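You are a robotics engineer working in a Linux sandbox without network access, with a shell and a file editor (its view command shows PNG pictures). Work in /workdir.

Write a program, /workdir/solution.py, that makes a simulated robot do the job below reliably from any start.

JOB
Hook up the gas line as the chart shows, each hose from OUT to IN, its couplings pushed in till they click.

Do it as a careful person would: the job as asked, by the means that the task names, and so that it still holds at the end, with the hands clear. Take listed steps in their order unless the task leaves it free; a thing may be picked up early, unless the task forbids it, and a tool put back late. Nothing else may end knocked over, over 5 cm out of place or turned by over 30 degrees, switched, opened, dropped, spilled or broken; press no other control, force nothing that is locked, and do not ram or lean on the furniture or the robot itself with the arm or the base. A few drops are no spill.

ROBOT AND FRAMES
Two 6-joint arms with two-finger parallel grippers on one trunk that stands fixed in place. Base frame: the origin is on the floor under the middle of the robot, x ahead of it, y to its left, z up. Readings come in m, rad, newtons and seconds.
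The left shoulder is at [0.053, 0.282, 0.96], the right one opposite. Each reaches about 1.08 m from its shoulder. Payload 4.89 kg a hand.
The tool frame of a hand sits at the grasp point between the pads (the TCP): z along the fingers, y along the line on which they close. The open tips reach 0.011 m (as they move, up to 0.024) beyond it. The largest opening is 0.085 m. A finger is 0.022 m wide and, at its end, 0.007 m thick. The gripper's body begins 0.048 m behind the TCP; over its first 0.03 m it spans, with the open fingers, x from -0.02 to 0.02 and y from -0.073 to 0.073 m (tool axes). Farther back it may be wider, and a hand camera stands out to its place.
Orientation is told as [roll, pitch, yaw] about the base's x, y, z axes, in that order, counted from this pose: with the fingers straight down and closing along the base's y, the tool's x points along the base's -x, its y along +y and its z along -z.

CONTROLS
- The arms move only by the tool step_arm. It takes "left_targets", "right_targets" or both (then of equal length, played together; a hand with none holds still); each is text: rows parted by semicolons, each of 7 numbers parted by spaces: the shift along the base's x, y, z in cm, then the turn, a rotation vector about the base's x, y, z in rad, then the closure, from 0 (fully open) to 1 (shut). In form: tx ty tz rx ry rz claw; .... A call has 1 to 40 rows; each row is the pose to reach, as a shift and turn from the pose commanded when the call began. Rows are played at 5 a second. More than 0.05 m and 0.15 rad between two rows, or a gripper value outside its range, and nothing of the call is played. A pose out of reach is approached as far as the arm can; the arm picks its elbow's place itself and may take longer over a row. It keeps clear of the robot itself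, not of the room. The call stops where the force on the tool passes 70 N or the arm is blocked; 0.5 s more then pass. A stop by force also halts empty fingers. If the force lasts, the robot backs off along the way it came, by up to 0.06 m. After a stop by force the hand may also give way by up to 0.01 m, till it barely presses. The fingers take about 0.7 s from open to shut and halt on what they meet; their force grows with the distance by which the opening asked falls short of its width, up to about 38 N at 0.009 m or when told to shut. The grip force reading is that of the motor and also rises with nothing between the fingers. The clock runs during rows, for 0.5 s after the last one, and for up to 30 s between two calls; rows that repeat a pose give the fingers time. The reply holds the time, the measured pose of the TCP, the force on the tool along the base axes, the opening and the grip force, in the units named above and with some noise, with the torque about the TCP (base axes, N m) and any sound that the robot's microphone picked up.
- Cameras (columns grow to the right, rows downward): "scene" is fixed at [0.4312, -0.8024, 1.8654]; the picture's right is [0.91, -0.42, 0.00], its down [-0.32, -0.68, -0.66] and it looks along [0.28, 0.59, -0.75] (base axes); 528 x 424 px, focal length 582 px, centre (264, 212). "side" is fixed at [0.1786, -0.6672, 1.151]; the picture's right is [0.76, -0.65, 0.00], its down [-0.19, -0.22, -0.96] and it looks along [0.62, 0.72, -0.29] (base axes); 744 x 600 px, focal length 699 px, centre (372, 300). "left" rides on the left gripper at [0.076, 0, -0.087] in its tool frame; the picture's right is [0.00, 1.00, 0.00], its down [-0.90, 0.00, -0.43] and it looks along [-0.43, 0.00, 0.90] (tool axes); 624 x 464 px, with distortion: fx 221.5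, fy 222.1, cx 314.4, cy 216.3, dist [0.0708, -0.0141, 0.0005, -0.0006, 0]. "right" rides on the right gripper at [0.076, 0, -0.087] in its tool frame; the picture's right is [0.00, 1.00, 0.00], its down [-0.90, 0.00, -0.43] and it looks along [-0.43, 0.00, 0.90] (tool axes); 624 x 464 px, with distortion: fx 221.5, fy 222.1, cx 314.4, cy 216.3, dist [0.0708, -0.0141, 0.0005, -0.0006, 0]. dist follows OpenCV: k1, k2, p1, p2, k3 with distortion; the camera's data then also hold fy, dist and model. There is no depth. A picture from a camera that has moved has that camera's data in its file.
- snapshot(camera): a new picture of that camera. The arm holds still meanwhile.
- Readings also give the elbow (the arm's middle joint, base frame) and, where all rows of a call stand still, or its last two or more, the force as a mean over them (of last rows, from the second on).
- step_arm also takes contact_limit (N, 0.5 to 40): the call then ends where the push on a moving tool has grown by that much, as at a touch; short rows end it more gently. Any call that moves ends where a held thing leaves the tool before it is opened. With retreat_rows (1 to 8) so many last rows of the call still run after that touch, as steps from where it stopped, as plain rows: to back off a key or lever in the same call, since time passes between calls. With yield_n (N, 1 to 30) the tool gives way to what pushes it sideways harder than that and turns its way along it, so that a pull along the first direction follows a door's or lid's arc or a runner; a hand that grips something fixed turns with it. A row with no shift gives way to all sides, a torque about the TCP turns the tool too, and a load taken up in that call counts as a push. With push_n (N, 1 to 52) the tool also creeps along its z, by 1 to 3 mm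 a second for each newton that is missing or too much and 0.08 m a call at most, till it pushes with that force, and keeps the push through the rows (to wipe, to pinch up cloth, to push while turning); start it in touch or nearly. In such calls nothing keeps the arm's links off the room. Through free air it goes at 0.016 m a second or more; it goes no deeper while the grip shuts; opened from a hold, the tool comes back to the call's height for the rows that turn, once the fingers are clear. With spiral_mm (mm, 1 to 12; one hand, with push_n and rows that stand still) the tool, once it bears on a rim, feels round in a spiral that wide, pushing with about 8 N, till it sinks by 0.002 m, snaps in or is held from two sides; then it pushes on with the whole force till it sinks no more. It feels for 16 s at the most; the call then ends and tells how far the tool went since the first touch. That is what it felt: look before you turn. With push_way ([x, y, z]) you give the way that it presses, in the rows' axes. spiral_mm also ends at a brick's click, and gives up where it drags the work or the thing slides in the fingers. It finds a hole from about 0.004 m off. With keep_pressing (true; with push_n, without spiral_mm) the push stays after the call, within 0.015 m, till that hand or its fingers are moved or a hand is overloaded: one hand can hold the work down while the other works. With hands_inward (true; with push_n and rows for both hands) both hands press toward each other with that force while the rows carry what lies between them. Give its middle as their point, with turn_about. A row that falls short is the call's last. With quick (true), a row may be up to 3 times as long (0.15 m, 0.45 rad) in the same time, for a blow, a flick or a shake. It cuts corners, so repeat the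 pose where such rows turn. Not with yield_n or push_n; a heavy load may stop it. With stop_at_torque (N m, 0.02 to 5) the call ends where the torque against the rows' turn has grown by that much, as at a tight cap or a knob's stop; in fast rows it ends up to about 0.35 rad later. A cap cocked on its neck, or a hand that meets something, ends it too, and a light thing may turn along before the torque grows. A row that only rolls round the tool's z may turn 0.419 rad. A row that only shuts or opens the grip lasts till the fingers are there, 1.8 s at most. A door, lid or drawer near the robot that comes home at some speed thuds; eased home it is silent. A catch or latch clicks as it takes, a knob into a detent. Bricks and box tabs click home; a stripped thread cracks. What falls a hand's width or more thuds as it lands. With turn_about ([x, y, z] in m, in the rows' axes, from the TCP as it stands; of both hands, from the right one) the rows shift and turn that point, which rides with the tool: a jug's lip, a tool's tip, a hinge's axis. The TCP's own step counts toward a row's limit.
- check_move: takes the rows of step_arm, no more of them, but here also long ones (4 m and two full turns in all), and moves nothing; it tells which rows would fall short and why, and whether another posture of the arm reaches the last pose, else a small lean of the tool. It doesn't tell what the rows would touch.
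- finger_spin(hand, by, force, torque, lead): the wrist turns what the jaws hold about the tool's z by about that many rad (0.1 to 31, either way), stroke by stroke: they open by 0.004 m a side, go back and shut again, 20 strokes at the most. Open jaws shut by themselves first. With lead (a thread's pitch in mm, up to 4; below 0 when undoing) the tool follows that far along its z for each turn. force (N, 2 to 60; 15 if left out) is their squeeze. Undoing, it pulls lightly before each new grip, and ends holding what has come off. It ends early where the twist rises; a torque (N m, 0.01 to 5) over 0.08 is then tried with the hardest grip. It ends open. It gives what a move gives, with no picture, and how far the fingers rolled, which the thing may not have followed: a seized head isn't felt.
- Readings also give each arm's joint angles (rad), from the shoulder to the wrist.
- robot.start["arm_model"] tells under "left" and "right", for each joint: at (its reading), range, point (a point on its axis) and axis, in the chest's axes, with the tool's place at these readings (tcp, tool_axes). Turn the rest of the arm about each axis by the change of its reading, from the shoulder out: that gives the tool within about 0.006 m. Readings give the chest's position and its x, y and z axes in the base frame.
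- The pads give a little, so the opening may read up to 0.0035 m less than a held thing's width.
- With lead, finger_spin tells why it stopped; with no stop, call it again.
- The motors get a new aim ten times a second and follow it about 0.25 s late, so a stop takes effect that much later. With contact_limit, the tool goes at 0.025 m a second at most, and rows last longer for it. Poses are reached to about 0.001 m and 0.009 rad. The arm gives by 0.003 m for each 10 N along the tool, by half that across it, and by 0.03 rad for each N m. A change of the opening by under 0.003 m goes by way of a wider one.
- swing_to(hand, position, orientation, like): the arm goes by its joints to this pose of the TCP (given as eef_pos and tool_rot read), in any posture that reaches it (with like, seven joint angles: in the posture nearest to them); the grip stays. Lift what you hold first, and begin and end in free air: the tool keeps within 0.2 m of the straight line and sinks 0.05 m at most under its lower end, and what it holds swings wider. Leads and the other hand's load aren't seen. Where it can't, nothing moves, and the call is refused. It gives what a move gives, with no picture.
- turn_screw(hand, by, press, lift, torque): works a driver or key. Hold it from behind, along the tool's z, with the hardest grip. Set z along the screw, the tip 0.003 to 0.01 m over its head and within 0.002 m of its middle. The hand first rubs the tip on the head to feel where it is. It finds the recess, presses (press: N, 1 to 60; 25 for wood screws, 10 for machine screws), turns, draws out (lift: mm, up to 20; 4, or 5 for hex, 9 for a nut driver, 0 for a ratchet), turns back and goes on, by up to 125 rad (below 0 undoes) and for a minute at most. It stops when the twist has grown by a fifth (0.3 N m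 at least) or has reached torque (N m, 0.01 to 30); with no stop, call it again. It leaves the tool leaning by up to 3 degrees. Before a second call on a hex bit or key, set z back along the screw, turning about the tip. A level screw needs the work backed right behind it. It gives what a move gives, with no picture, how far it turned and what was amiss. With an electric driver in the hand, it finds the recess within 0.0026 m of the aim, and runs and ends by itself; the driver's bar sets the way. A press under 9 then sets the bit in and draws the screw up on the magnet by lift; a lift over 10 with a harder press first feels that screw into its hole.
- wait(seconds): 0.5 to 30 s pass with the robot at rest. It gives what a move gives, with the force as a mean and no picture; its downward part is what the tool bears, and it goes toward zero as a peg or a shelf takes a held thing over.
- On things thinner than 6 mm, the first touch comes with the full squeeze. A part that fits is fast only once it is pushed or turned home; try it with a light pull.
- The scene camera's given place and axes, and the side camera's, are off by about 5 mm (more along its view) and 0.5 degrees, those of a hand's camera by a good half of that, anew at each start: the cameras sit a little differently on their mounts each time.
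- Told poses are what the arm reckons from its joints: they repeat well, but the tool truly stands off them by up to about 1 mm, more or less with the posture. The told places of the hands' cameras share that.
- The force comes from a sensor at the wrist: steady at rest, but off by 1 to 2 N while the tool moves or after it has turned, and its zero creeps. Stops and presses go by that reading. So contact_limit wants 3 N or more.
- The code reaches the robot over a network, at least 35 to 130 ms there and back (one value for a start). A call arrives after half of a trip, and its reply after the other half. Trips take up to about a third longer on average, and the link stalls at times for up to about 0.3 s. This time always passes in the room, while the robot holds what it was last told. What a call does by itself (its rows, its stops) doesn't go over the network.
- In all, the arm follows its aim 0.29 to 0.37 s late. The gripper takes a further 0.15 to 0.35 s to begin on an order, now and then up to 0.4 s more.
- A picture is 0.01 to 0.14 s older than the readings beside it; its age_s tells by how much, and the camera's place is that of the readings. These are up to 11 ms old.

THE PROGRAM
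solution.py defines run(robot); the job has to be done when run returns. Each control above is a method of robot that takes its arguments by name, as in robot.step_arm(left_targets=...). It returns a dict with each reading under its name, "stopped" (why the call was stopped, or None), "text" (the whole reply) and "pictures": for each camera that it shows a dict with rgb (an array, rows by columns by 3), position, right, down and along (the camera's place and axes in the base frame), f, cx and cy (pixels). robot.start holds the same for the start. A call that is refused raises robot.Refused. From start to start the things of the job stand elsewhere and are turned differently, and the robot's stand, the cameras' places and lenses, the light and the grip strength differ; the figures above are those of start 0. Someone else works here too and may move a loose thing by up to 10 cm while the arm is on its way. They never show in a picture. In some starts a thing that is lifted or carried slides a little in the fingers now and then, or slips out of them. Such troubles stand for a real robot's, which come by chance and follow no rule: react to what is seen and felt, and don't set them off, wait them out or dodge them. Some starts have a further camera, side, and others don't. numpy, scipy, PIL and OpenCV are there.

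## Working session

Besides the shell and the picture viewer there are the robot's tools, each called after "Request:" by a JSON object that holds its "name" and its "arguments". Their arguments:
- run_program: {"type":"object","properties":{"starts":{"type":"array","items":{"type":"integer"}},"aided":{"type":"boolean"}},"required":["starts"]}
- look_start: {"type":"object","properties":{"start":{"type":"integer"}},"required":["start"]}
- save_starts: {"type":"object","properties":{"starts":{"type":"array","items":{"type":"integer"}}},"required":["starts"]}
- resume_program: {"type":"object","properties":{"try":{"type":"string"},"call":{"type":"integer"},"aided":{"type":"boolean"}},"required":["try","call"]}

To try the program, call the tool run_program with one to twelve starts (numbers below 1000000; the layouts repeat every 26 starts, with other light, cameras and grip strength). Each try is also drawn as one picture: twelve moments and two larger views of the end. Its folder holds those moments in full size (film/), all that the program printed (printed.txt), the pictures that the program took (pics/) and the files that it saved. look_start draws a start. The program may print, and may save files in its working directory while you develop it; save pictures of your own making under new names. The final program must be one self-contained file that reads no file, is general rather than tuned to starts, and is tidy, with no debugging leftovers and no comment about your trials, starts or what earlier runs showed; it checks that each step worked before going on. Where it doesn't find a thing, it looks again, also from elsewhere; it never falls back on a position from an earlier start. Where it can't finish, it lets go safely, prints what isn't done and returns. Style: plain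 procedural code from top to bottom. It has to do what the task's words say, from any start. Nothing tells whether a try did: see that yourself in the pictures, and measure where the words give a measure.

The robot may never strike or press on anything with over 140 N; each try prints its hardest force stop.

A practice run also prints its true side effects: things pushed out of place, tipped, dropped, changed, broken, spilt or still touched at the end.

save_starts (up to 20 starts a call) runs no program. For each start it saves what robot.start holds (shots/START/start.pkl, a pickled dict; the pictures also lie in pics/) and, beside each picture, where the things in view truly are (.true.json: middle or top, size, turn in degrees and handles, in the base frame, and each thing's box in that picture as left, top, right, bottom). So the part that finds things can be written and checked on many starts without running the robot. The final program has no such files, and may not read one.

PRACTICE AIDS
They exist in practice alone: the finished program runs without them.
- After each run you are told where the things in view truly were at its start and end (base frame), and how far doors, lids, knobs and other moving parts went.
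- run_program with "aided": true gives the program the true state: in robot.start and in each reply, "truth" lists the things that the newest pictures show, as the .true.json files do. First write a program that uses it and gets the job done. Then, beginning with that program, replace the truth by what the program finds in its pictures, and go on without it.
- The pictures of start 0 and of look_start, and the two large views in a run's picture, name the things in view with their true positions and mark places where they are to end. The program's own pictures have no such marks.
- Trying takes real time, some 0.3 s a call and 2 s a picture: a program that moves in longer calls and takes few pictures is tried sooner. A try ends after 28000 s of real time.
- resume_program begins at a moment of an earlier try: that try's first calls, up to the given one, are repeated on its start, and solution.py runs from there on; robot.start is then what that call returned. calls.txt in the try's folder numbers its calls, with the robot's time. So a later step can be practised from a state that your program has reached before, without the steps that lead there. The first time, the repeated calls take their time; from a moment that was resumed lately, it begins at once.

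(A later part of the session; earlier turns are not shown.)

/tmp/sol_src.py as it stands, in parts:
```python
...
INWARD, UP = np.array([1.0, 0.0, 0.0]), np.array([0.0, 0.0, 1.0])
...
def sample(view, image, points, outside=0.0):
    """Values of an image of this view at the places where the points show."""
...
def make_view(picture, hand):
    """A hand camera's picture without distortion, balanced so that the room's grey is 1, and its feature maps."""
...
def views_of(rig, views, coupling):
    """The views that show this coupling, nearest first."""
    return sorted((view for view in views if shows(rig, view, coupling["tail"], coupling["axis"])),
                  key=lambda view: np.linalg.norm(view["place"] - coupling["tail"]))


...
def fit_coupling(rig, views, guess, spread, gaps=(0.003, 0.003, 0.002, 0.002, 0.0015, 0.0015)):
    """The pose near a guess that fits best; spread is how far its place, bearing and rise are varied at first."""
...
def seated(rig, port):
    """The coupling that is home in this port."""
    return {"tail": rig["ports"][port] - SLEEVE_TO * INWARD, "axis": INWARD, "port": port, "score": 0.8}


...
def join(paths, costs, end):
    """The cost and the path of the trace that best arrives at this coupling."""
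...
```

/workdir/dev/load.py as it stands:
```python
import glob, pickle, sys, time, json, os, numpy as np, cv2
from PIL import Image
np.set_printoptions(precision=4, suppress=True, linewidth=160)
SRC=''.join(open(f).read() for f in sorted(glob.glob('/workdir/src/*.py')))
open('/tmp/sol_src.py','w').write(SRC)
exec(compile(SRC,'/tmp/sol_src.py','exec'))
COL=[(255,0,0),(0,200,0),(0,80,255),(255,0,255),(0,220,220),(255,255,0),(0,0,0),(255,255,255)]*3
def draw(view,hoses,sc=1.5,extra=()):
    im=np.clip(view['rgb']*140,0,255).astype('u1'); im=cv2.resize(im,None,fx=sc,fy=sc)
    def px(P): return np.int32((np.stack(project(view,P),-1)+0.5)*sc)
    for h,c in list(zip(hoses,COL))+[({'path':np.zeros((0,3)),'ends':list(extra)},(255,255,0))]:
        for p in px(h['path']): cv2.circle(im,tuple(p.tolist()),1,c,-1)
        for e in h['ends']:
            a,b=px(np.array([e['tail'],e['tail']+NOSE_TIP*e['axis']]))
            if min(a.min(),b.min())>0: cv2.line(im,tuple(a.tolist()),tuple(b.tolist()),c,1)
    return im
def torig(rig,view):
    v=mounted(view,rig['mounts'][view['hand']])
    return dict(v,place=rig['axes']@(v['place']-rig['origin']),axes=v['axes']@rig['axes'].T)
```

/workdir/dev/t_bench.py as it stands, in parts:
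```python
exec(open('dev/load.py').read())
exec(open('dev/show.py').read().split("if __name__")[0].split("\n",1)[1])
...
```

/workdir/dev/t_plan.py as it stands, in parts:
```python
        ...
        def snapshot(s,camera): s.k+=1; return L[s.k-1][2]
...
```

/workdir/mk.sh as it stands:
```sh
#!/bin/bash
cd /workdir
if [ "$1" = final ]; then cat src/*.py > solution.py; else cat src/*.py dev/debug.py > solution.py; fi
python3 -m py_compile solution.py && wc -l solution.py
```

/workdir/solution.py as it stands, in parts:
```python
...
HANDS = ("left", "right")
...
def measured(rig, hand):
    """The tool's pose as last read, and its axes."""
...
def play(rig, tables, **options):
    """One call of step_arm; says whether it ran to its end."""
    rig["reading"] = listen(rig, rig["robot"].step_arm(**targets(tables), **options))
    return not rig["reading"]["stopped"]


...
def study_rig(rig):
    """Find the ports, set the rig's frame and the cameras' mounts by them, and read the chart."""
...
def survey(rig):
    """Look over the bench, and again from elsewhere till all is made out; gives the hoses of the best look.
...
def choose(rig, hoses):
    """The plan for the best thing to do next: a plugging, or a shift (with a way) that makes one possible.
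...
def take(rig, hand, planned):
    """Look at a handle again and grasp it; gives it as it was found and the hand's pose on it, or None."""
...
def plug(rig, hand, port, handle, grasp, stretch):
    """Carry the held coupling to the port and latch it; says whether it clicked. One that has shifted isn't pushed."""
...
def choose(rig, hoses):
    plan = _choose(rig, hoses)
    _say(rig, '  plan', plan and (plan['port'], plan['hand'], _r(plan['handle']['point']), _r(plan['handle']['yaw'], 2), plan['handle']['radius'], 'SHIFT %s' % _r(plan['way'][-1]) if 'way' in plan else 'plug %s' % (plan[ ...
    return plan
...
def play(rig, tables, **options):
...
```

View /workdir/v/a.png

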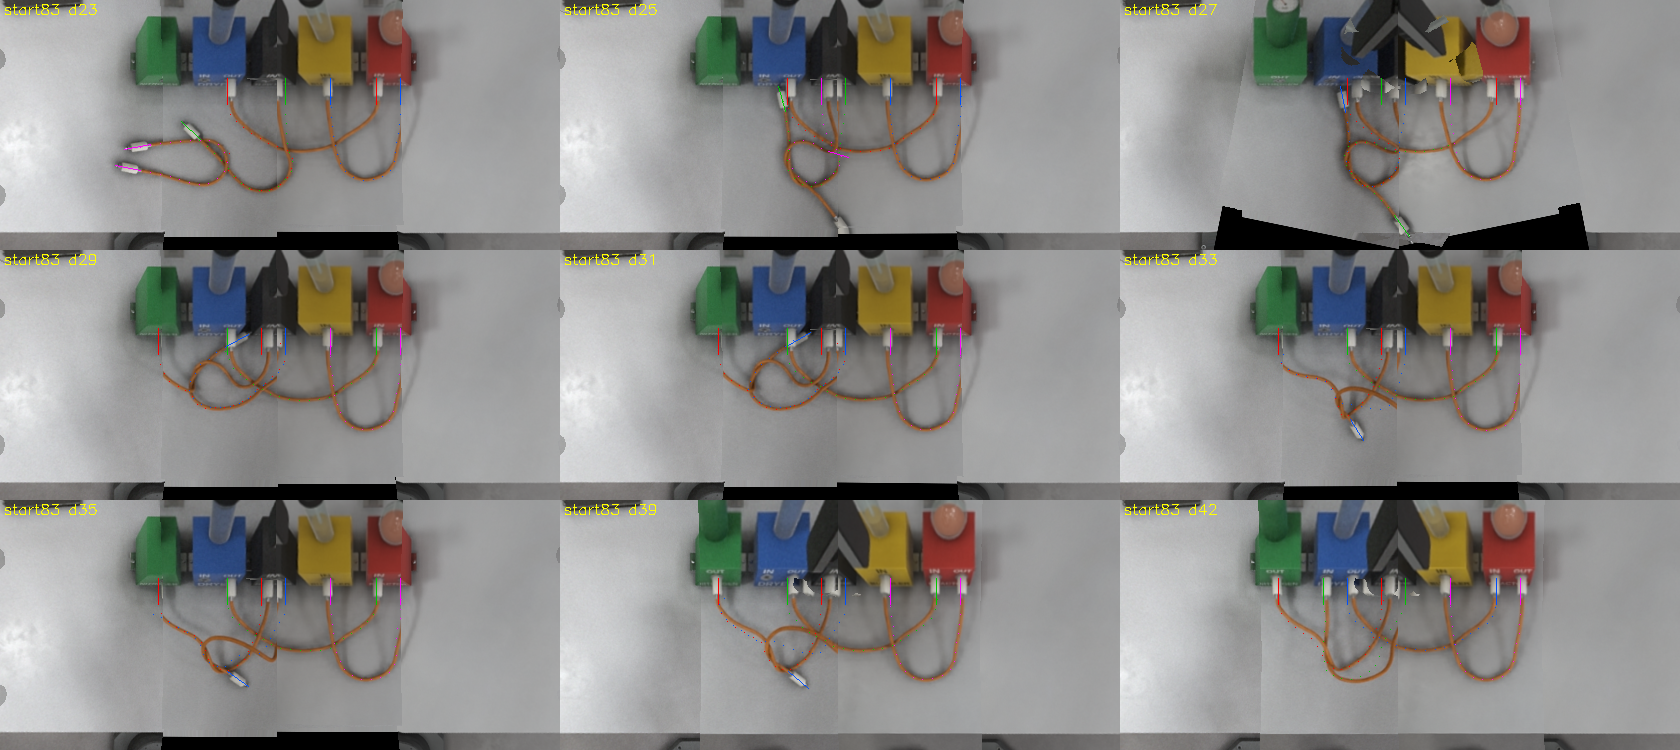

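```bash
cd /workdir; cat > dev/ports_view.py <<'EOF'
exec(open('dev/load.py').read())
# ports_view.py run:ids -> the plane at port height round the ports, from every view
rows_=[]
for a in sys.argv[1:]:
  d,ids=a.split(':')
  for k in ids.split(','):
    D=pickle.load(open(glob.glob('runs/%s/d%02d_*.pkl'%(d,int(k)))[0],'rb')); rig=D['rig']; views=[torig(rig,make_view(p,h)) for h,p,t in D['raw']]
    res=0.0008; xs=np.arange(0.02,-0.2,-res); ys=np.arange(0.27,-0.05,-res)
    P=np.stack(np.broadcast_arrays(xs[:,None],ys[None,:],0.044),-1)
    ims=[np.clip(sample(v,v['rgb'],P)*150,0,255).astype('u1') for v in views]
    for im in ims: cv2.putText(im,'d'+k,(3,14),0,0.5,(255,255,0),1)
    rows_.append(np.hstack(ims))
    print(k,[(p,round(float(fit_coupling(rig, views, seated(rig,p), [0.001, 0.001, 0, 0.02, 0], (0.003,))['score']),2)) for p in range(8)])
Image.fromarray(np.vstack(rows_)).save('v/a.png')
EOF
python3 dev/ports_view.py 023_start83:39,41,42; tail -22 runs/023_start83/calls.txt | cut -c1-200
```

```text
39 [(0, 0.77), (1, 0.02), (2, 0.87), (3, 0.0), (4, 0.0), (5, 0.89), (6, 0.84), (7, 0.81)]
41 [(0, 0.82), (1, 0.81), (2, 0.85), (3, 0.99), (4, 0.04), (5, 0.9), (6, 0.82), (7, 0.85)]
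42 [(0, 0.77), (1, 0.72), (2, 0.85), (3, 0.0), (4, 0.0), (5, 0.9), (6, 0.83), (7, 0.82)]
362 715.8 s step_arm
363 715.9 s snapshot
364 735.1 s step_arm
365 735.2 s snapshot
366 737.9 s step_arm
367 738.0 s snapshot
368 739.8 s step_arm
369 742.8 s step_arm
370 744.8 s step_arm
371 748.1 s step_arm
372 749.3 s step_arm
373 749.4 s snapshot
374 749.6 s snapshot
375 753.0 s step_arm
376 753.2 s snapshot
377 753.4 s snapshot
378 759.5 s step_arm
379 759.6 s snapshot
380 759.8 s snapshot
381 763.2 s step_arm
382 763.3 s snapshot
383 763.5 s snapshot
```

View /workdir/v/a.png

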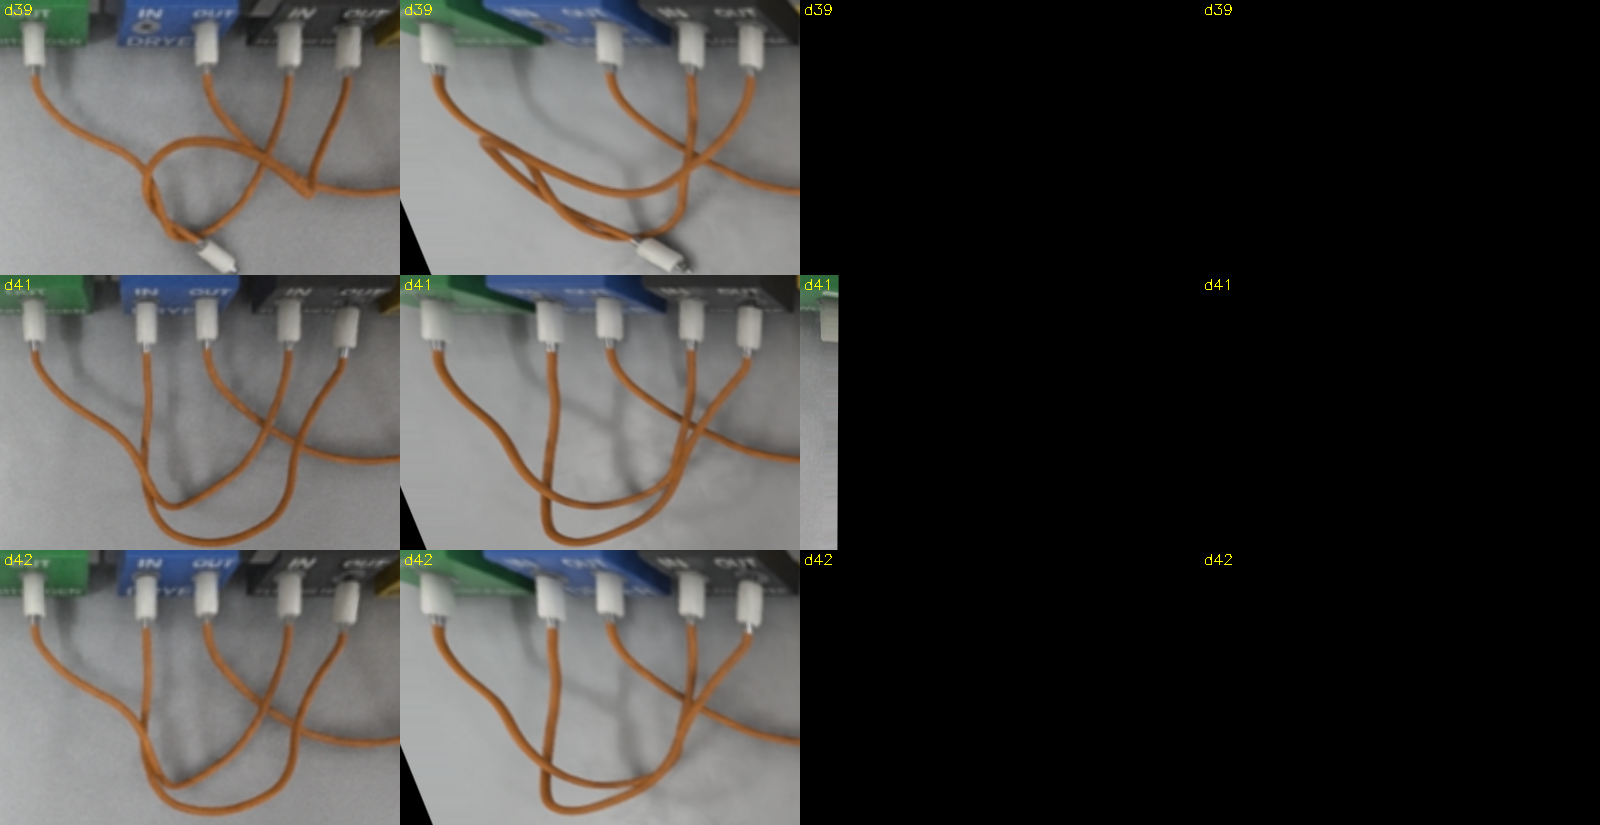

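```bash
cd /workdir; grep -l "pop" runs/*/log.txt runs/*/printed.txt 2>/dev/null | head; grep -h "pop" runs/*/log.txt runs/*/printed.txt | cut -c1-220 | head -8; ls runs/023_start83/pics | tail -24; ls runs/023_start83/film
```

```text
runs/010_start25/log.txt
runs/011_start1/log.txt
runs/013_start4/log.txt
runs/013_start7/log.txt
runs/021_start121/log.txt
runs/007_start0/printed.txt
388      [] [-0.253, 0.201, 0.085, -0.353, 0.003] [6.3, -2.2, -1.3] 0.0048 ['heard: pop']
492      [] [-0.238, 0.342, 0.085, 0.739, -0.005] [0.0, -0.2, 0.6] 0.0051 ['heard: pop']
420      [] [-0.203, -0.123, 0.085, -0.738, -0.005] [1.2, 1.0, -0.5] 0.0056 ['heard: pop']
642      [] [-0.151, -0.234, 0.084, 0.06, -0.0] [0.6, -0.5, -0.5] 0.0047 ['heard: pop']
418      [] [-0.249, 0.187, 0.097, 1.581, 0.309] [0.5, 0.2, -0.7] 0.0155 ['heard: pop']
560      [] [-0.216, -0.102, 0.085, -0.233, 0.003] [-0.2, -0.7, -0.2] 0.0043 ['heard: pop']
   out t231.3 [-47.17, 245.23, 61.52, 0.0, 0.27] [1.3, 0.3, 0.0] ['heard: pop']
   out t246.2 [-46.87, 245.03, 60.82, 0.0, 0.32] [0.5, -0.6, -0.6] ['heard: pop']
406_left.json
406_left.png
409_left.json
409_left.png
412_left.json
412_left.png
414_left.json
414_left.png
420_left.json
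420_left.png
421_right.json
421_right.png
423_left.json
423_left.png
424_right.json
424_right.png
426_left.json
426_left.png
427_right.json
427_right.png
429_left.json
429_left.png
430_right.json
430_right.png
00_0s.png
01_24s.png
02_54s.png
03_95s.png
04_128s.png
05_169s.png
06_221s.png
07_278s.png
08_357s.png
09_494s.png
10_614s.png
11_764s.png
```

```bash
cd /workdir; python3 - <<'EOF'
from PIL import Image
import numpy as np
ims=[np.array(Image.open('runs/023_start83/pics/%s_left.png'%k).convert('RGB')) for k in (406,409,412,414)]
Image.fromarray(np.vstack([np.hstack(ims[:2]),np.hstack(ims[2:])])).save('v/a.png')
EOF
```

```text
(no output)
```

View /workdir/v/a.png

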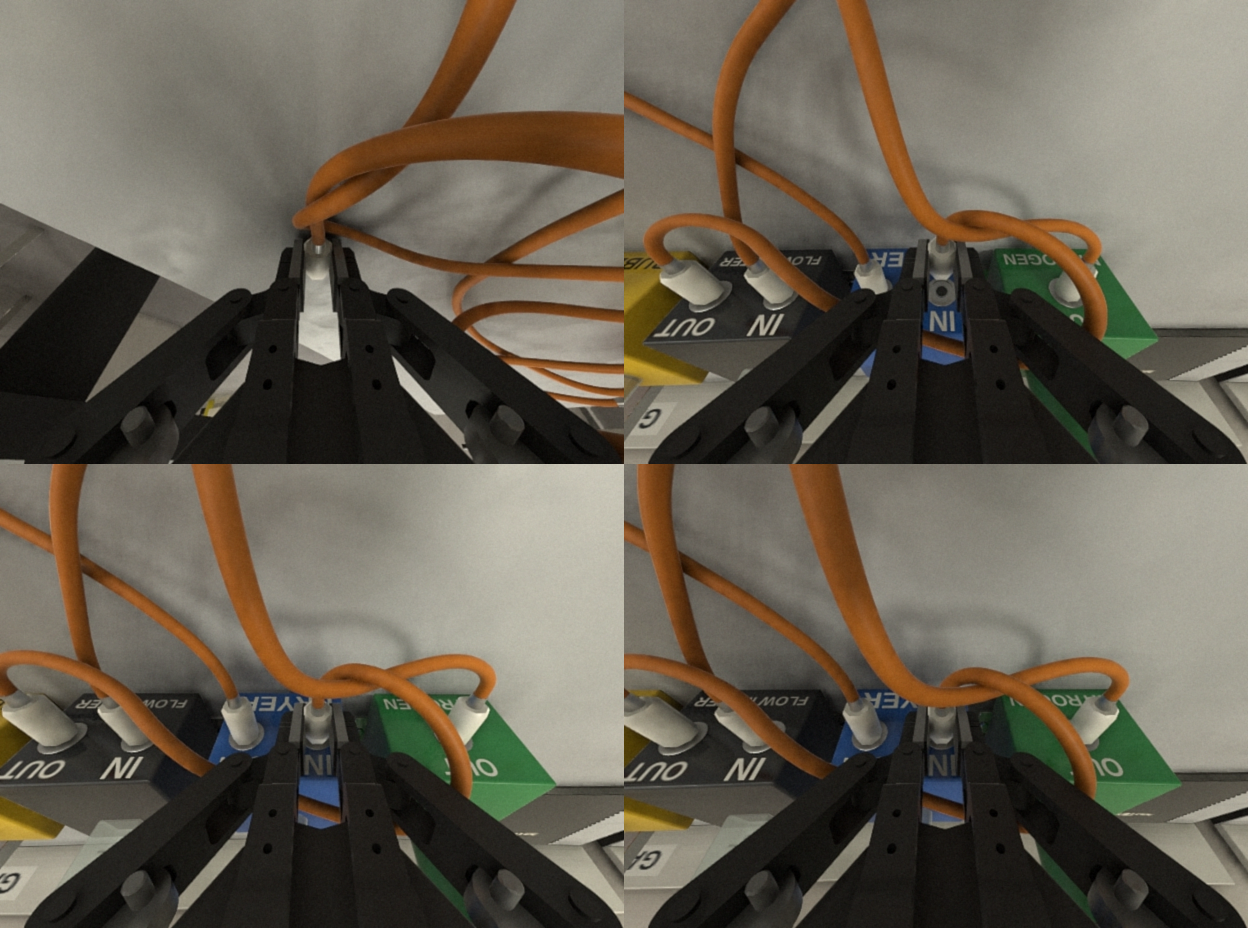

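```bash
cd /workdir; cat > dev/t_seat2.py <<'EOF'
exec(open('dev/load.py').read())
from multiprocessing import Pool
def one(f):
    D=pickle.load(open(f,'rb')); rig=D['rig']; views=[torig(rig,make_view(p,h)) for h,p,t in D['raw']]
    out=[]
    for k in sorted(rig['latched']):
        c=seated(rig,k)
        if not views_of(rig,views,c): out.append((f,k,round(views[0]['place'][0],2),None)); continue
        r=[]
        for dx in (0,0.003,0.0045,0.007):
            g=dict(c,tail=c['tail']+dx*INWARD)
            r+= [fit_coupling(rig, views, g, [0.001, 0.001, 0, 0.02, 0], (0.003,))['score']]
        ft=fit_coupling(rig, views, c, [0.003, 0.001, 0, 0.03, 0], (0.003,0.002,0.0015))
        out.append((f,k,round(views[0]['place'][0],2),r+[ft['score'],1000*(ft['tail'][0]-c['tail'][0])]))
    return out
fs=sorted(glob.glob('runs/02[23]*/d*_survey.pkl'))
with Pool(4) as p: R=sum(p.map(one,fs),[])
for x in sorted({r[2] for r in R}):
    S=[r for r in R if r[2]==x]; A=np.array([r[3] for r in S if r[3]])
    print(x,len(S),'hidden',np.bincount([r[1] for r in S if not r[3]],minlength=8))
    if len(A): print(np.percentile(A,[0,1,5,50,95,99,100],axis=0).T.round(2))
print([(r[0][9:-11],r[1],np.round(r[3],2)[[0,4,5]].tolist()) for r in R if r[3] and (r[3][0]<0.45 or abs(r[3][5])>2.5)])
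EOF
nproc; time python3 dev/t_seat2.py
```

```text
2
-0.17 30 hidden [0 0 0 3 5 0 0 0]
[[ 0.72  0.73  0.77  0.83  0.9   0.93  0.94]
 [ 0.32  0.37  0.59  0.77  0.85  0.86  0.86]
 [ 0.    0.    0.    0.    0.    0.    0.  ]
 [ 0.    0.    0.    0.    0.    0.    0.  ]
 [ 0.81  0.81  0.81  0.85  0.89  0.93  0.94]
 [-4.61 -4.21 -2.71 -1.01 -0.3  -0.29 -0.29]]
-0.16 148 hidden [ 0  0  0  9 35  0  0  0]
[[ 0.7   0.7   0.75  0.82  0.88  0.88  0.92]
 [ 0.62  0.63  0.65  0.73  0.84  0.86  0.86]
 [ 0.    0.    0.    0.    0.    0.    0.  ]
 [ 0.    0.    0.    0.    0.    0.    0.  ]
 [ 0.7   0.7   0.75  0.83  0.88  0.93  0.94]
 [-2.83 -2.44 -2.25 -1.09 -0.29  0.07  0.14]]
-0.11 158 hidden [0 0 0 0 0 0 0 0]
[[ 0.04  0.54  0.56  0.88  0.97  0.99  0.99]
 [ 0.    0.    0.    0.73  0.87  0.91  0.93]
 [ 0.    0.    0.    0.    0.    0.    0.  ]
 [ 0.    0.    0.    0.    0.    0.    0.  ]
 [ 0.54  0.55  0.66  0.88  0.97  0.99  1.  ]
 [-8.25 -3.97 -2.73 -1.31 -0.45 -0.1   0.05]]
-0.1 973 hidden [0 0 0 0 4 0 0 0]
[[ 0.53  0.62  0.68  0.88  0.98  0.99  1.01]
 [ 0.    0.    0.    0.73  0.89  0.94  0.99]
 [ 0.    0.    0.    0.    0.    0.    0.  ]
 [ 0.    0.    0.    0.    0.    0.    0.  ]
 [ 0.55  0.62  0.7   0.89  0.98  0.99  1.  ]
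 [-3.02 -2.77 -2.27 -1.05 -0.2   0.2   0.93]]
-0.08 12 hidden [0 0 0 0 1 0 0 0]
[[ 0.77  0.77  0.78  0.89  0.97  0.99  1.  ]
 [ 0.73  0.73  0.73  0.77  0.89  0.92  0.93]
 [ 0.    0.    0.    0.    0.    0.    0.  ]
 [ 0.    0.    0.    0.    0.    0.    0.  ]
 [ 0.8   0.8   0.8   0.89  0.96  0.99  0.99]
 [-1.76 -1.73 -1.63 -1.2  -0.34 -0.24 -0.21]]
[('start135/d34', 3, [0.96, 0.98, -2.93]), ('start135/d42', 3, [0.96, 0.98, -2.53]), ('start152/d07', 6, [0.69, 0.72, -2.64]), ('start152/d09', 2, [0.83, 0.84, -2.76]), ('start152/d09', 6, [0.65, 0.7, -2.73]), ('start152/d11', 2, [0.85, 0.85, -2.66]), ('start152/d11', 6, [0.61, 0.63, -2.63]), ('start152/d13', 2, [0.83, 0.84, -2.78]), ('start152/d13', 6, [0.66, 0.76, -2.63]), ('start152/d17', 2, [0.83, 0.84, -2.98]), ('start152/d17', 6, [0.62, 0.68, -2.61]), ('start152/d19', 6, [0.65, 0.75, -2.81]), ('start152/d21', 2, [0.82, 0.84, -2.67]), ('start152/d21', 6, [0.68, 0.76, -2.81]), ('start152/d23', 2, [0.84, 0.86, -2.53]), ('start5/d46', 3, [0.98, 0.97, -2.72]), ('start29/d05', 4, [0.87, 0.88, -2.52]), ('start29/d07', 4, [0.9, 0.89, -2.61]), ('start29/d13', 4, [0.85, 0.88, -2.59]), ('start29/d21', 4, [0.89, 0.89, -2.82]), ('start31/d30', 4, [0.89, 0.92, -2.6]), ('start31/d32', 4, [0.92, 0.93, -3.02]), ('start42/d15', 6, [0.79, 0.85, -2.53]), ('start42/d17', 6, [0.85, 0.89, -2.56]), ('start50/d17', 2, [0.9, 0.92, -2.8]), ('start50/d19', 2, [0.88, 0.91, -2.76]), ('start57/d13', 6, [0.9, 0.91, -2.77]), ('start57/d16', 6, [0.87, 0.91, -2.82]), ('start57/d17', 6, [0.86, 0.87, -2.83]), ('start57/d19', 6, [0.89, 0.9, -2.69]), ('start57/d23', 5, [0.89, 0.91, -2.59]), ('start57/d23', 6, [0.86, 0.9, -2.8]), ('start57/d31', 4, [0.96, 0.96, -2.55]), ('start57/d33', 6, [0.88, 0.92, -2.77]), ('start83/d26', 7, [0.81, 0.82, -2.72]), ('start83/d29',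 7, [0.84, 0.85, -2.56]), ('start83/d31', 7, [0.81, 0.82, -2.56]), ('start83/d33', 4, [0.82, 0.92, -3.99]), ('start83/d35', 0, [0.79, 0.87, -2.61]), ('start83/d35', 4, [0.93, 0.97, -3.65]), ('start83/d38', 4, [0.93, 0.98, -3.59]), ('start83/d41', 1, [0.81, 0.88, -3.96]), ('start83/d41', 4, [0.04, 0.85, -8.25]), ('start83/d42', 1, [0.72, 0.86, -4.61])]
real	0m42.344s
user	1m21.875s
sys	0m1.448s
```

```bash
cd /workdir; cut -c1-170 runs/007_start0/printed.txt | tail -75
```

```text
at 0 -2.5 0 18.6 [0.8293, 0.28, 0.7827] F [-0.4, 0.1, -0.3] w 0.0156 []
spiral 25.4 [0.8457, 0.2801, 0.7872] F [-2.6, 0.1, -0.4] w 0.0156 ['the left tool went since the first touch: [0.0133, 0.0, 0.0043]', 'heard: snap', 'stopped in row 2 (le
pull 28.5 [0.8158, 0.2802, 0.7867] F [0.4, 0.3, 0.5] w 0.0156 ['heard: pop']
at 4 2 0 30.8 [0.8296, 0.2832, 0.7876] F [0.0, 0.3, 0.1] w 0.0156 []
spiral 36.5 [0.8458, 0.281, 0.7873] F [-1.5, -0.2, 0.4] w 0.0156 ['the left tool went since the first touch: [0.0136, -0.0024, 0.0]', 'heard: snap', 'stopped in row 2 (le
pull 39.9 [0.8163, 0.281, 0.7871] F [0.6, 0.1, -0.3] w 0.0156 ['heard: pop']
at -5 -3 0 42.2 [0.8286, 0.2751, 0.7825] F [0.7, -0.1, 0.0] w 0.0156 []
spiral 55.7 [0.8459, 0.2798, 0.7875] F [-2.0, 0.5, 0.9] w 0.0156 ['the left tool went since the first touch: [0.0136, 0.0051, 0.0049]', 'heard: snap', 'stopped in row 2 (
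pull 58.8 [0.8165, 0.2797, 0.7869] F [0.2, -0.2, -0.2] w 0.0156 ['heard: pop']
at 0 0 0.12 61.1 [0.8274, 0.2803, 0.7815] F [-0.5, 0.4, -0.2] w 0.0156 []
spiral 66.6 [0.8449, 0.2802, 0.7856] F [-1.7, -0.1, 0.2] w 0.0156 ['the left tool went since the first touch: [0.0109, -0.0002, 0.0043]', 'heard: snap', 'stopped in row 2
pull 70.0 [0.8153, 0.2804, 0.785] F [0.3, -0.2, 0.5] w 0.0156 ['heard: pop']
at 2 0 -0.2 72.7 [0.8335, 0.2811, 0.7927] F [0.1, -0.1, 0.1] w 0.0156 []
spiral 79.9 [0.8467, 0.281, 0.7961] F [-2.4, -1.1, 0.0] w 0.0156 ['the left tool went since the first touch: [0.0069, 0.0004, 0.0031]', 'stopped in row 2 (left hand): it 
pull 83.0 [0.8171, 0.2809, 0.7959] F [0.2, 0.4, 0.3] w 0.0156 []
```

```bash
cd /workdir; cat dev/mkexp.py; ls dev/e*.py; cat dev/e6.py | head -60
```

```text
# mkexp.py pkl body.py -> solution.py with that rig state and an experiment
import sys,pickle,base64,os
D=pickle.load(open(sys.argv[1],'rb')); os.system('./mk.sh final')
rig=D['rig']; rig['idle']=0
open('solution.py','a').write('''
import pickle, base64
def _r(a, n=3): return np.round(np.asarray(a, float), n).tolist()
def say(*a): print(*a, file=open('log.txt', 'a'))
def run(robot):
    rig = pickle.loads(base64.b64decode(%r))
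    rig.update(robot=robot, reading=robot.wait(seconds=0.5), heard=[])
    experiment(rig)
'''%base64.b64encode(pickle.dumps(rig))+open(sys.argv[2]).read())
dev/e1.py
dev/e2.py
dev/e3.py
dev/e4.py
dev/e5.py
dev/e6.py
dev/ed.py
dev/exp1.py
def chk(robot,h,goals):
    p0,Ra=pose(S.last,h)
    rows=[list((np.array(p)-p0)*100)+list(Rot.from_matrix(R@Ra.T).as_rotvec())+[0.6] for p,R in goals]
    r=robot.check_move(**{h+'_targets':';'.join(' '.join('%.4f'%v for v in row) for row in rows)})
    print([k for k in r],r['stopped'],r['text'],file=open('chk.txt','a'))
def run(robot):
    init(robot); S.last = robot.start
    go2(robot, {'left': ((0.63, 0.17, 1.03), tool_R(0, 1.08), 0), 'right': ((0.63, -0.15, 1.03), tool_R(0, 1.08), 0)})
    snap2(robot, 'front')
    go2(robot, {'left': ((0.76, 0.25, 0.86), tool_R(-0.4, 0.6), 0), 'right': ((0.76, -0.17, 0.86), tool_R(0.4, 0.6), 0)})
    snap2(robot, 'in')
    go2(robot, {'left': ((0.78, 0.20, 0.85), tool_R(0.45, 0.35), 0), 'right': ((0.78, -0.13, 0.85), tool_R(-0.45, 0.35), 0)})
    snap2(robot, 'out')
    go2(robot, {'left': ((0.785, 0.17, 0.97), tool_R(0, -0.1), 0), 'right': ((0.785, -0.15, 0.97), tool_R(0, -0.1), 0)})
    snap2(robot, 'top')
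    go2(robot, {'left': ((0.79, 0.47, 0.97), tool_R(1.57, -0.1), 0), 'right': ((0.79, -0.45, 0.97), tool_R(-1.57, -0.1), 0)})
    snap2(robot, 'flank')
    chk(robot,'left',[((0.8,0.3,0.8),tool_R(0,0.3)),((0.8,0.3,0.75),tool_R(0,0.3))])
    chk(robot,'left',[((0.8,0.3,0.8),tool_R(0,0.3)),((1.1,0.3,0.75),tool_R(0,0.3))])
    chk(robot,'left',[((0.8,0.3,0.8),tool_R(0,0.3)),((0.845,-0.1,0.787),tool_R(0,0.3))])
    chk(robot,'left',[((0.8,0.3,0.8),tool_R(0,0.3)),((0.845,-0.24,0.787),tool_R(0,0.3))])
    chk(robot,'left',[((0.7,0.3,0.8),tool_R(2.5,0.3)),((0.7,0.3,0.8),tool_R(3.6,0.3))])
    chk(robot,'left',[((0.7,-0.1,0.8),tool_R(1.5,0.3)),((0.7,-0.3,0.8),tool_R(1.5,0.3))])
    dump()
```

```bash
cd /workdir; ./mk.sh final; cat >> solution.py <<'EOF'

def _r(a, n=3): return np.round(np.asarray(a, float), n).tolist()
def run(robot):
    rig = {"robot": robot, "reading": robot.start, "heard": [], "links": [], "latched": set(), "setbacks": [], "idle": 0,
           "origin": np.zeros(3), "axes": np.eye(3), "mounts": {hand: np.zeros(6) for hand in HANDS}}
    study_rig(rig)
    plan = choose(rig, survey(rig))
    hand, port = plan["hand"], plan["port"]
    held = take(rig, hand, plan["handle"])
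    print(plug(rig, hand, port, *held, plan["stretch"]), port)
    def tx():
        T = robot.snapshot(camera=hand)["truth"]
        P = np.array([t["centre"] for t in T if t["name"] == "hose coupling"])
        q = rig["origin"] + rig["ports"][port] @ rig["axes"]
        return _r(1000 * (P[np.argmin(np.linalg.norm(P - q, axis=1))] - q), 1)
    def go(dx):
        rig["heard"] = []
        play(rig, {hand: [np.r_[dx / 10, 0, 0, 0, 0, 0, 1.0]] * 3})
        print("%+.1f" % dx, _r(1000 * measured(rig, hand)[0][0], 1), _r(rig["reading"][hand + "_wrist_force"], 1), tx(), rig["heard"])
    for dx in [0] + [-1.2] * 16 + [1.2] * 20:
        go(dx)
EOF
```

```text
1234 solution.py
```

Request:
{"name": "run_program", "arguments": {"starts": [0], "aided": true}}

```text
start 0: the program ran to its end; ended at 113 s after 106 calls; force stops 0; side effects: gas hose1 b is still touched; picture: runs/024_start0/film.png
truly, at the start (base frame, m): amber hose middle [0.723, 0.448, 0.729]; hose coupling middle [0.839, 0.495, 0.733], turned -91.0 degrees; hose coupling middle [0.838, 0.399, 0.733], turned -91.0 degrees; amber hose middle [0.683, 0.286, 0.729]; hose coupling middle [0.779, 0.205, 0.733], turned -153.0 degrees; hose coupling middle [0.694, 0.161, 0.733], turned -153.0 degrees; amber hose middle [0.724, -0.323, 0.729]; hose coupling middle [0.844, -0.286, 0.733], turned -95.0 degrees; hose coupling middle [0.835, -0.381, 0.733], turned -95.0 degrees; amber hose middle [0.768, -0.136, 0.729]; hose coupling middle [0.661, -0.072, 0.733], turned 36.0 degrees; hose coupling middle [0.738, -0.015, 0.733], turned 36.0 degrees
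truly, at the end (base frame, m): amber hose middle [0.723, 0.448, 0.729]; hose coupling middle [0.839, 0.495, 0.733], turned -91.0 degrees; hose coupling middle [0.838, 0.399, 0.733], turned -91.0 degrees; amber hose middle [0.704, 0.017, 0.74]; hose coupling middle [0.714, 0.141, 0.733], turned -38.0 degrees; hose coupling middle [0.857, 0.026, 0.768], turned -90.0 degrees; amber hose middle [0.724, -0.323, 0.729]; hose coupling middle [0.844, -0.286, 0.733], turned -95.0 degrees; hose coupling middle [0.835, -0.381, 0.733], turned -95.0 degrees; amber hose middle [0.768, -0.136, 0.729]; hose coupling middle [0.661, -0.072, 0.733], turned 36.0 degrees; hose coupling middle [0.738, -0.015, 0.733], turned 36.0 degrees
True 4
+0.0 -23.2 [-17.7, 1.3, 4.7] [-11.8, -0.0, 1.3] []
-1.2 -23.2 [-15.3, 2.0, 3.7] [-11.8, -0.0, 1.3] []
-1.2 -23.3 [-9.2, -0.9, 2.7] [-11.8, -0.0, 1.3] []
-1.2 -23.3 [-4.5, -1.3, 0.7] [-11.8, -0.0, 1.3] []
-1.2 -23.3 [-0.2, -0.2, -0.1] [-11.8, -0.0, 1.3] []
-1.2 -23.4 [3.1, -1.3, -0.6] [-11.8, -0.0, 1.3] []
-1.2 -23.4 [7.3, -1.0, -1.4] [-11.8, -0.0, 0.3] []
-1.2 -23.6 [9.2, -2.4, -1.4] [-12.8, -0.0, 0.3] []
-1.2 -24.9 [9.5, -2.6, -1.5] [-13.8, -0.0, 1.3] []
-1.2 -25.7 [9.3, -2.8, -1.9] [-14.8, -0.0, 1.3] []
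-1.2 -29.0 [3.9, -0.8, -1.4] [-17.8, -0.0, 1.3] []
-1.2 -30.4 [3.3, -0.6, -1.0] [-18.8, -0.0, 1.3] []
-1.2 -32.5 [1.2, 0.1, 0.1] [-21.8, -0.0, 1.3] ['pop']
-1.2 -33.6 [1.4, -1.4, 2.5] [-21.8, -0.0, 1.3] []
-1.2 -34.6 [0.3, -1.9, 0.5] [-22.8, -0.0, 1.3] []
-1.2 -36.5 [1.0, 0.2, 0.0] [-24.8, -0.0, 0.3] []
-1.2 -37.1 [0.8, 0.0, -0.2] [-25.8, 1.0, 0.3] []
+1.2 -36.4 [0.9, 0.3, -0.2] [-24.8, -0.0, 0.3] []
+1.2 -34.7 [0.4, 0.0, -0.4] [-23.8, 1.0, 0.3] []
+1.2 -34.1 [-0.5, -1.0, 1.1] [-22.8, -0.0, 1.3] []
+1.2 -33.3 [-1.7, -2.0, 0.6] [-21.8, -0.0, 1.3] []
+1.2 -31.8 [-4.3, -0.4, 1.6] [-20.8, -0.0, 1.3] []
+1.2 -30.8 [-3.1, -1.1, 1.0] [-19.8, -0.0, 1.3] []
+1.2 -29.5 [-5.0, -0.1, 1.5] [-18.8, -0.0, 1.3] []
+1.2 -29.2 [-5.5, -1.0, 1.6] [-17.8, -0.0, 1.3] []
+1.2 -28.3 [-7.9, 0.2, 2.6] [-16.8, -0.0, 1.3] []
+1.2 -27.7 [-10.2, -0.2, 3.1] [-16.8, -0.0, 1.3] []
+1.2 -27.3 [-11.6, -0.1, 3.3] [-15.8, -0.0, 1.3] []
+1.2 -24.9 [-8.7, 0.2, 3.0] [-13.8, -0.0, 1.3] []
+1.2 -23.8 [-9.2, -0.7, 3.1] [-12.8, -0.0, 1.3] ['snap']
+1.2 -23.0 [-9.5, -0.9, 2.0] [-11.8, -0.0, 1.3] []
+1.2 -23.0 [-12.4, -0.3, 3.8] [-11.8, -0.0, 1.3] []
+1.2 -22.9 [-14.9, 1.2, 2.7] [-11.8, -0.0, 1.3] []
+1.2 -22.9 [-20.0, 1.0, 5.1] [-11.8, -0.0, 1.3] []
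+1.2 -22.9 [-23.0, 2.6, 5.3] [-11.8, -0.0, 1.3] []
+1.2 -22.7 [-29.9, 4.0, 6.1] [-11.8, -0.0, 1.3] []
+1.2 -22.4 [-33.0, 3.4, 5.9] [-11.8, -0.0, 1.3] []
```

```bash
cd /workdir; cat > dev/t_seat3.py <<'EOF'
exec(open('dev/load.py').read())
from multiprocessing import Pool
def one(f):
    D=pickle.load(open(f,'rb')); rig=D['rig']; views=[torig(rig,make_view(p,h)) for h,p,t in D['raw']]
    if not -0.115<views[0]['place'][0]<-0.095: return None
    out={}
    for k in sorted(rig['latched']):
        c=seated(rig,k)
        if not views_of(rig,views,c): continue
        ft=fit_coupling(rig, views, c, [0.003, 0.001, 0, 0.03, 0], (0.003,0.002,0.0015))
        out[k]=1000*(ft['tail'][0]-c['tail'][0])
    return f,out
for a in sys.argv[1:]:
    with Pool(2) as p: R=[r for r in p.map(one,sorted(glob.glob('runs/%s/d*_survey.pkl'%a))) if r]
    print(a)
    for k in range(8): print('  ',k,' '.join('%5.1f'%o[k] if k in o else '     ' for f,o in R))
EOF
python3 dev/t_seat3.py 023_start42 023_start57 023_start29 023_start50 022_start152; grep -E "plan|snap|pushed" runs/023_start42/log.txt | cut -c1-150
```

```text
023_start42
   0                          -1.2  -0.8  -0.6  -1.2  -0.9
   1              -1.1  -0.8  -1.0  -1.5  -1.5  -1.1  -1.1
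   2                                -0.6  -0.5  -1.0  -0.7
   3                    -1.8  -1.6  -1.8  -1.1  -2.1  -0.8
   4         0.3  -0.9  -0.0  -0.1  -0.3   0.2   0.5  -0.7
   5                                            -0.9  -1.0
   6                                      -2.5  -2.5  -2.6
   7                                                  -0.9
023_start57
   0                                                                          -0.3  -0.4
   1                                                                                -0.4
   2              -1.3  -1.5  -1.4  -1.4  -1.7  -1.3  -1.2  -1.7  -1.5  -1.4  -1.9  -1.6
   3                                                                    -0.4  -0.7  -1.4
   4                    -1.0  -0.8  -1.8  -2.0  -1.8  -1.3  -1.0  -1.4  -2.1  -2.5  -1.8
   5                                            -1.8  -2.6  -2.2  -1.7  -1.8  -2.0  -1.5
   6        -2.3  -2.2  -2.0  -2.8  -2.8  -2.7  -2.2  -2.8  -2.5  -2.4  -2.1  -2.4  -2.8
   7                                                        -2.2  -2.0  -1.8  -2.2  -1.6
023_start29
   0                           0.2  -0.1  -0.2   0.1   0.3  -0.6  -0.2
   1         0.2  -0.1  -0.1   0.2   0.0  -0.3  -0.3  -0.3  -0.3   0.1
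   2                                                   0.0  -0.2   0.3
   3                    -1.1  -1.3  -1.1  -1.6  -1.2  -1.6  -1.6  -1.1
   4              -2.5  -2.6  -1.6  -1.7  -2.6  -2.2  -2.0  -1.9  -2.8
   5                                                        -0.9  -0.8
   6                                             0.0   0.1  -0.5  -0.8
   7                                                              -0.4
023_start50
   0                          -1.5  -1.7  -1.4  -1.1  -1.5  -2.3
   1              -1.3  -1.3  -1.5  -1.8  -1.2  -0.9  -0.9  -1.5
   2                                            -2.4  -2.8  -2.8
   3                    -1.1  -1.0  -1.1  -0.9  -1.2  -1.2  -1.5
   4        -1.5  -1.1  -1.5  -1.4  -1.4  -1.5  -1.4  -1.2  -1.5
   5                                                  -1.6  -1.8
   6                                      -0.9  -1.1  -1.3  -1.3
   7                                                        -2.1
022_start152
   0                                                                    -1.3
   1              -1.3  -1.4  -1.3  -1.4  -1.4  -0.8  -1.6  -1.0  -1.2  -1.2
   2                          -2.8  -2.7  -2.8  -2.3  -3.0  -2.5  -2.7  -2.5
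   3                                                              -0.7  -0.9
   4        -1.5  -1.5  -0.9   0.1  -0.4  -0.8  -0.4  -1.7  -1.1   0.1  -0.8
   5                                -1.7  -1.8  -1.9  -1.6  -1.8  -1.4  -2.1
   6                    -2.6  -2.7  -2.6  -2.6  -2.5  -2.6  -2.8  -2.8  -2.5
   7                                      -0.5  -1.0  -1.0  -1.1  -0.8  -0.7
17   plan (4, 'left', [-0.158, 0.167, 0.008], -2.07, 0.008, 'plug 0.02') [(7, 7.3), (5, 6.0), (2, 0.3), (6, 0.4), (4, 0.0), (1, 0.6), (0, 6.3), (3, 6.
62      ['contact_limit'] [-0.021, -0.009, 0.062, -0.002, 0.236] [-10.6, 3.4, 1.7] 0.0156 ['heard: snap']
62     pushed True [-16.7, 1.2, 0.5] [-0.002, 0.236]
74   plan (1, 'left', [-0.167, 0.102, 0.008], 0.96, 0.008, 'plug None') [(1, -8.0), (7, 8.1), (5, 6.0), (6, 3.2), (2, 3.0), (3, 3.7), (0, 7.2)]
111      ['push_n', 'push_way', 'spiral_mm'] [-0.025, 0.155, 0.062, 0.006, 0.283] [-7.9, 0.3, -1.3] 0.0156 ['the left tool went since the first touch:
122   plan (3, 'left', [-0.126, 0.307, 0.008], -0.44, 0.008, 'plug 0.1') [(5, 6.0), (7, 7.3), (6, 0.2), (2, 0.1), (3, 0.1), (0, 3.9)]
166      ['push_n', 'push_way', 'spiral_mm'] [-0.024, 0.039, 0.06, 0.017, 0.275] [-0.8, -0.6, 0.2] 0.0156 ['the left tool went since the first touch: 
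176   plan (0, 'left', [-0.174, 0.225, 0.008], 1.13, 0.008, 'plug None') [(0, -8.0), (7, 7.3), (5, 6.0), (2, 1.2), (6, 1.3)]
208      ['contact_limit'] [-0.024, 0.245, 0.062, 0.0, 0.229] [-18.7, 3.8, 2.4] 0.0156 ['heard: snap']
208     pushed True [-19.2, 1.0, 0.4] [0.0, 0.229]
220   plan (2, 'right', [-0.133, -0.108, 0.009], 1.58, 0.008, 'plug -0.1') [(7, 7.2), (5, 6.0), (2, 0.1), (6, 0.2)]
266      ['push_n', 'push_way', 'spiral_mm'] [-0.023, 0.105, 0.061, 0.007, 0.286] [-0.2, 0.8, 1.1] 0.0156 ['the right tool went since the first touch:
276   plan (6, 'right', [-0.161, -0.068, 0.008], -1.02, 0.008, 'plug None') [(6, -8.0), (7, 3.7), (5, 1.4)]
315      ['push_n', 'push_way', 'spiral_mm'] [-0.024, -0.191, 0.061, -0.006, 0.262] [-1.0, 0.8, 0.4] 0.0156 ['the right tool went since the first touc
326   plan (5, 'right', [0.053, -0.341, 0.009], 0.12, 0.008, 'plug -0.02') [(5, 0.0), (7, 2.0)]
373      ['contact_limit'] [-0.021, -0.101, 0.062, -0.002, 0.174] [-21.3, 2.7, 2.3] 0.0156 ['heard: snap']
373     pushed True [-17.3, -0.2, -0.4] [-0.002, 0.174]
384   plan (7, 'right', [-0.176, -0.219, 0.008], -1.04, 0.008, 'plug None') [(7, -8.0)]
414      ['contact_limit'] [-0.022, -0.239, 0.061, 0.001, 0.248] [-15.5, -3.4, 2.8] 0.0156 ['heard: snap']
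414     pushed True [-17.2, 0.1, 0.4] [0.001, 0.248]
```

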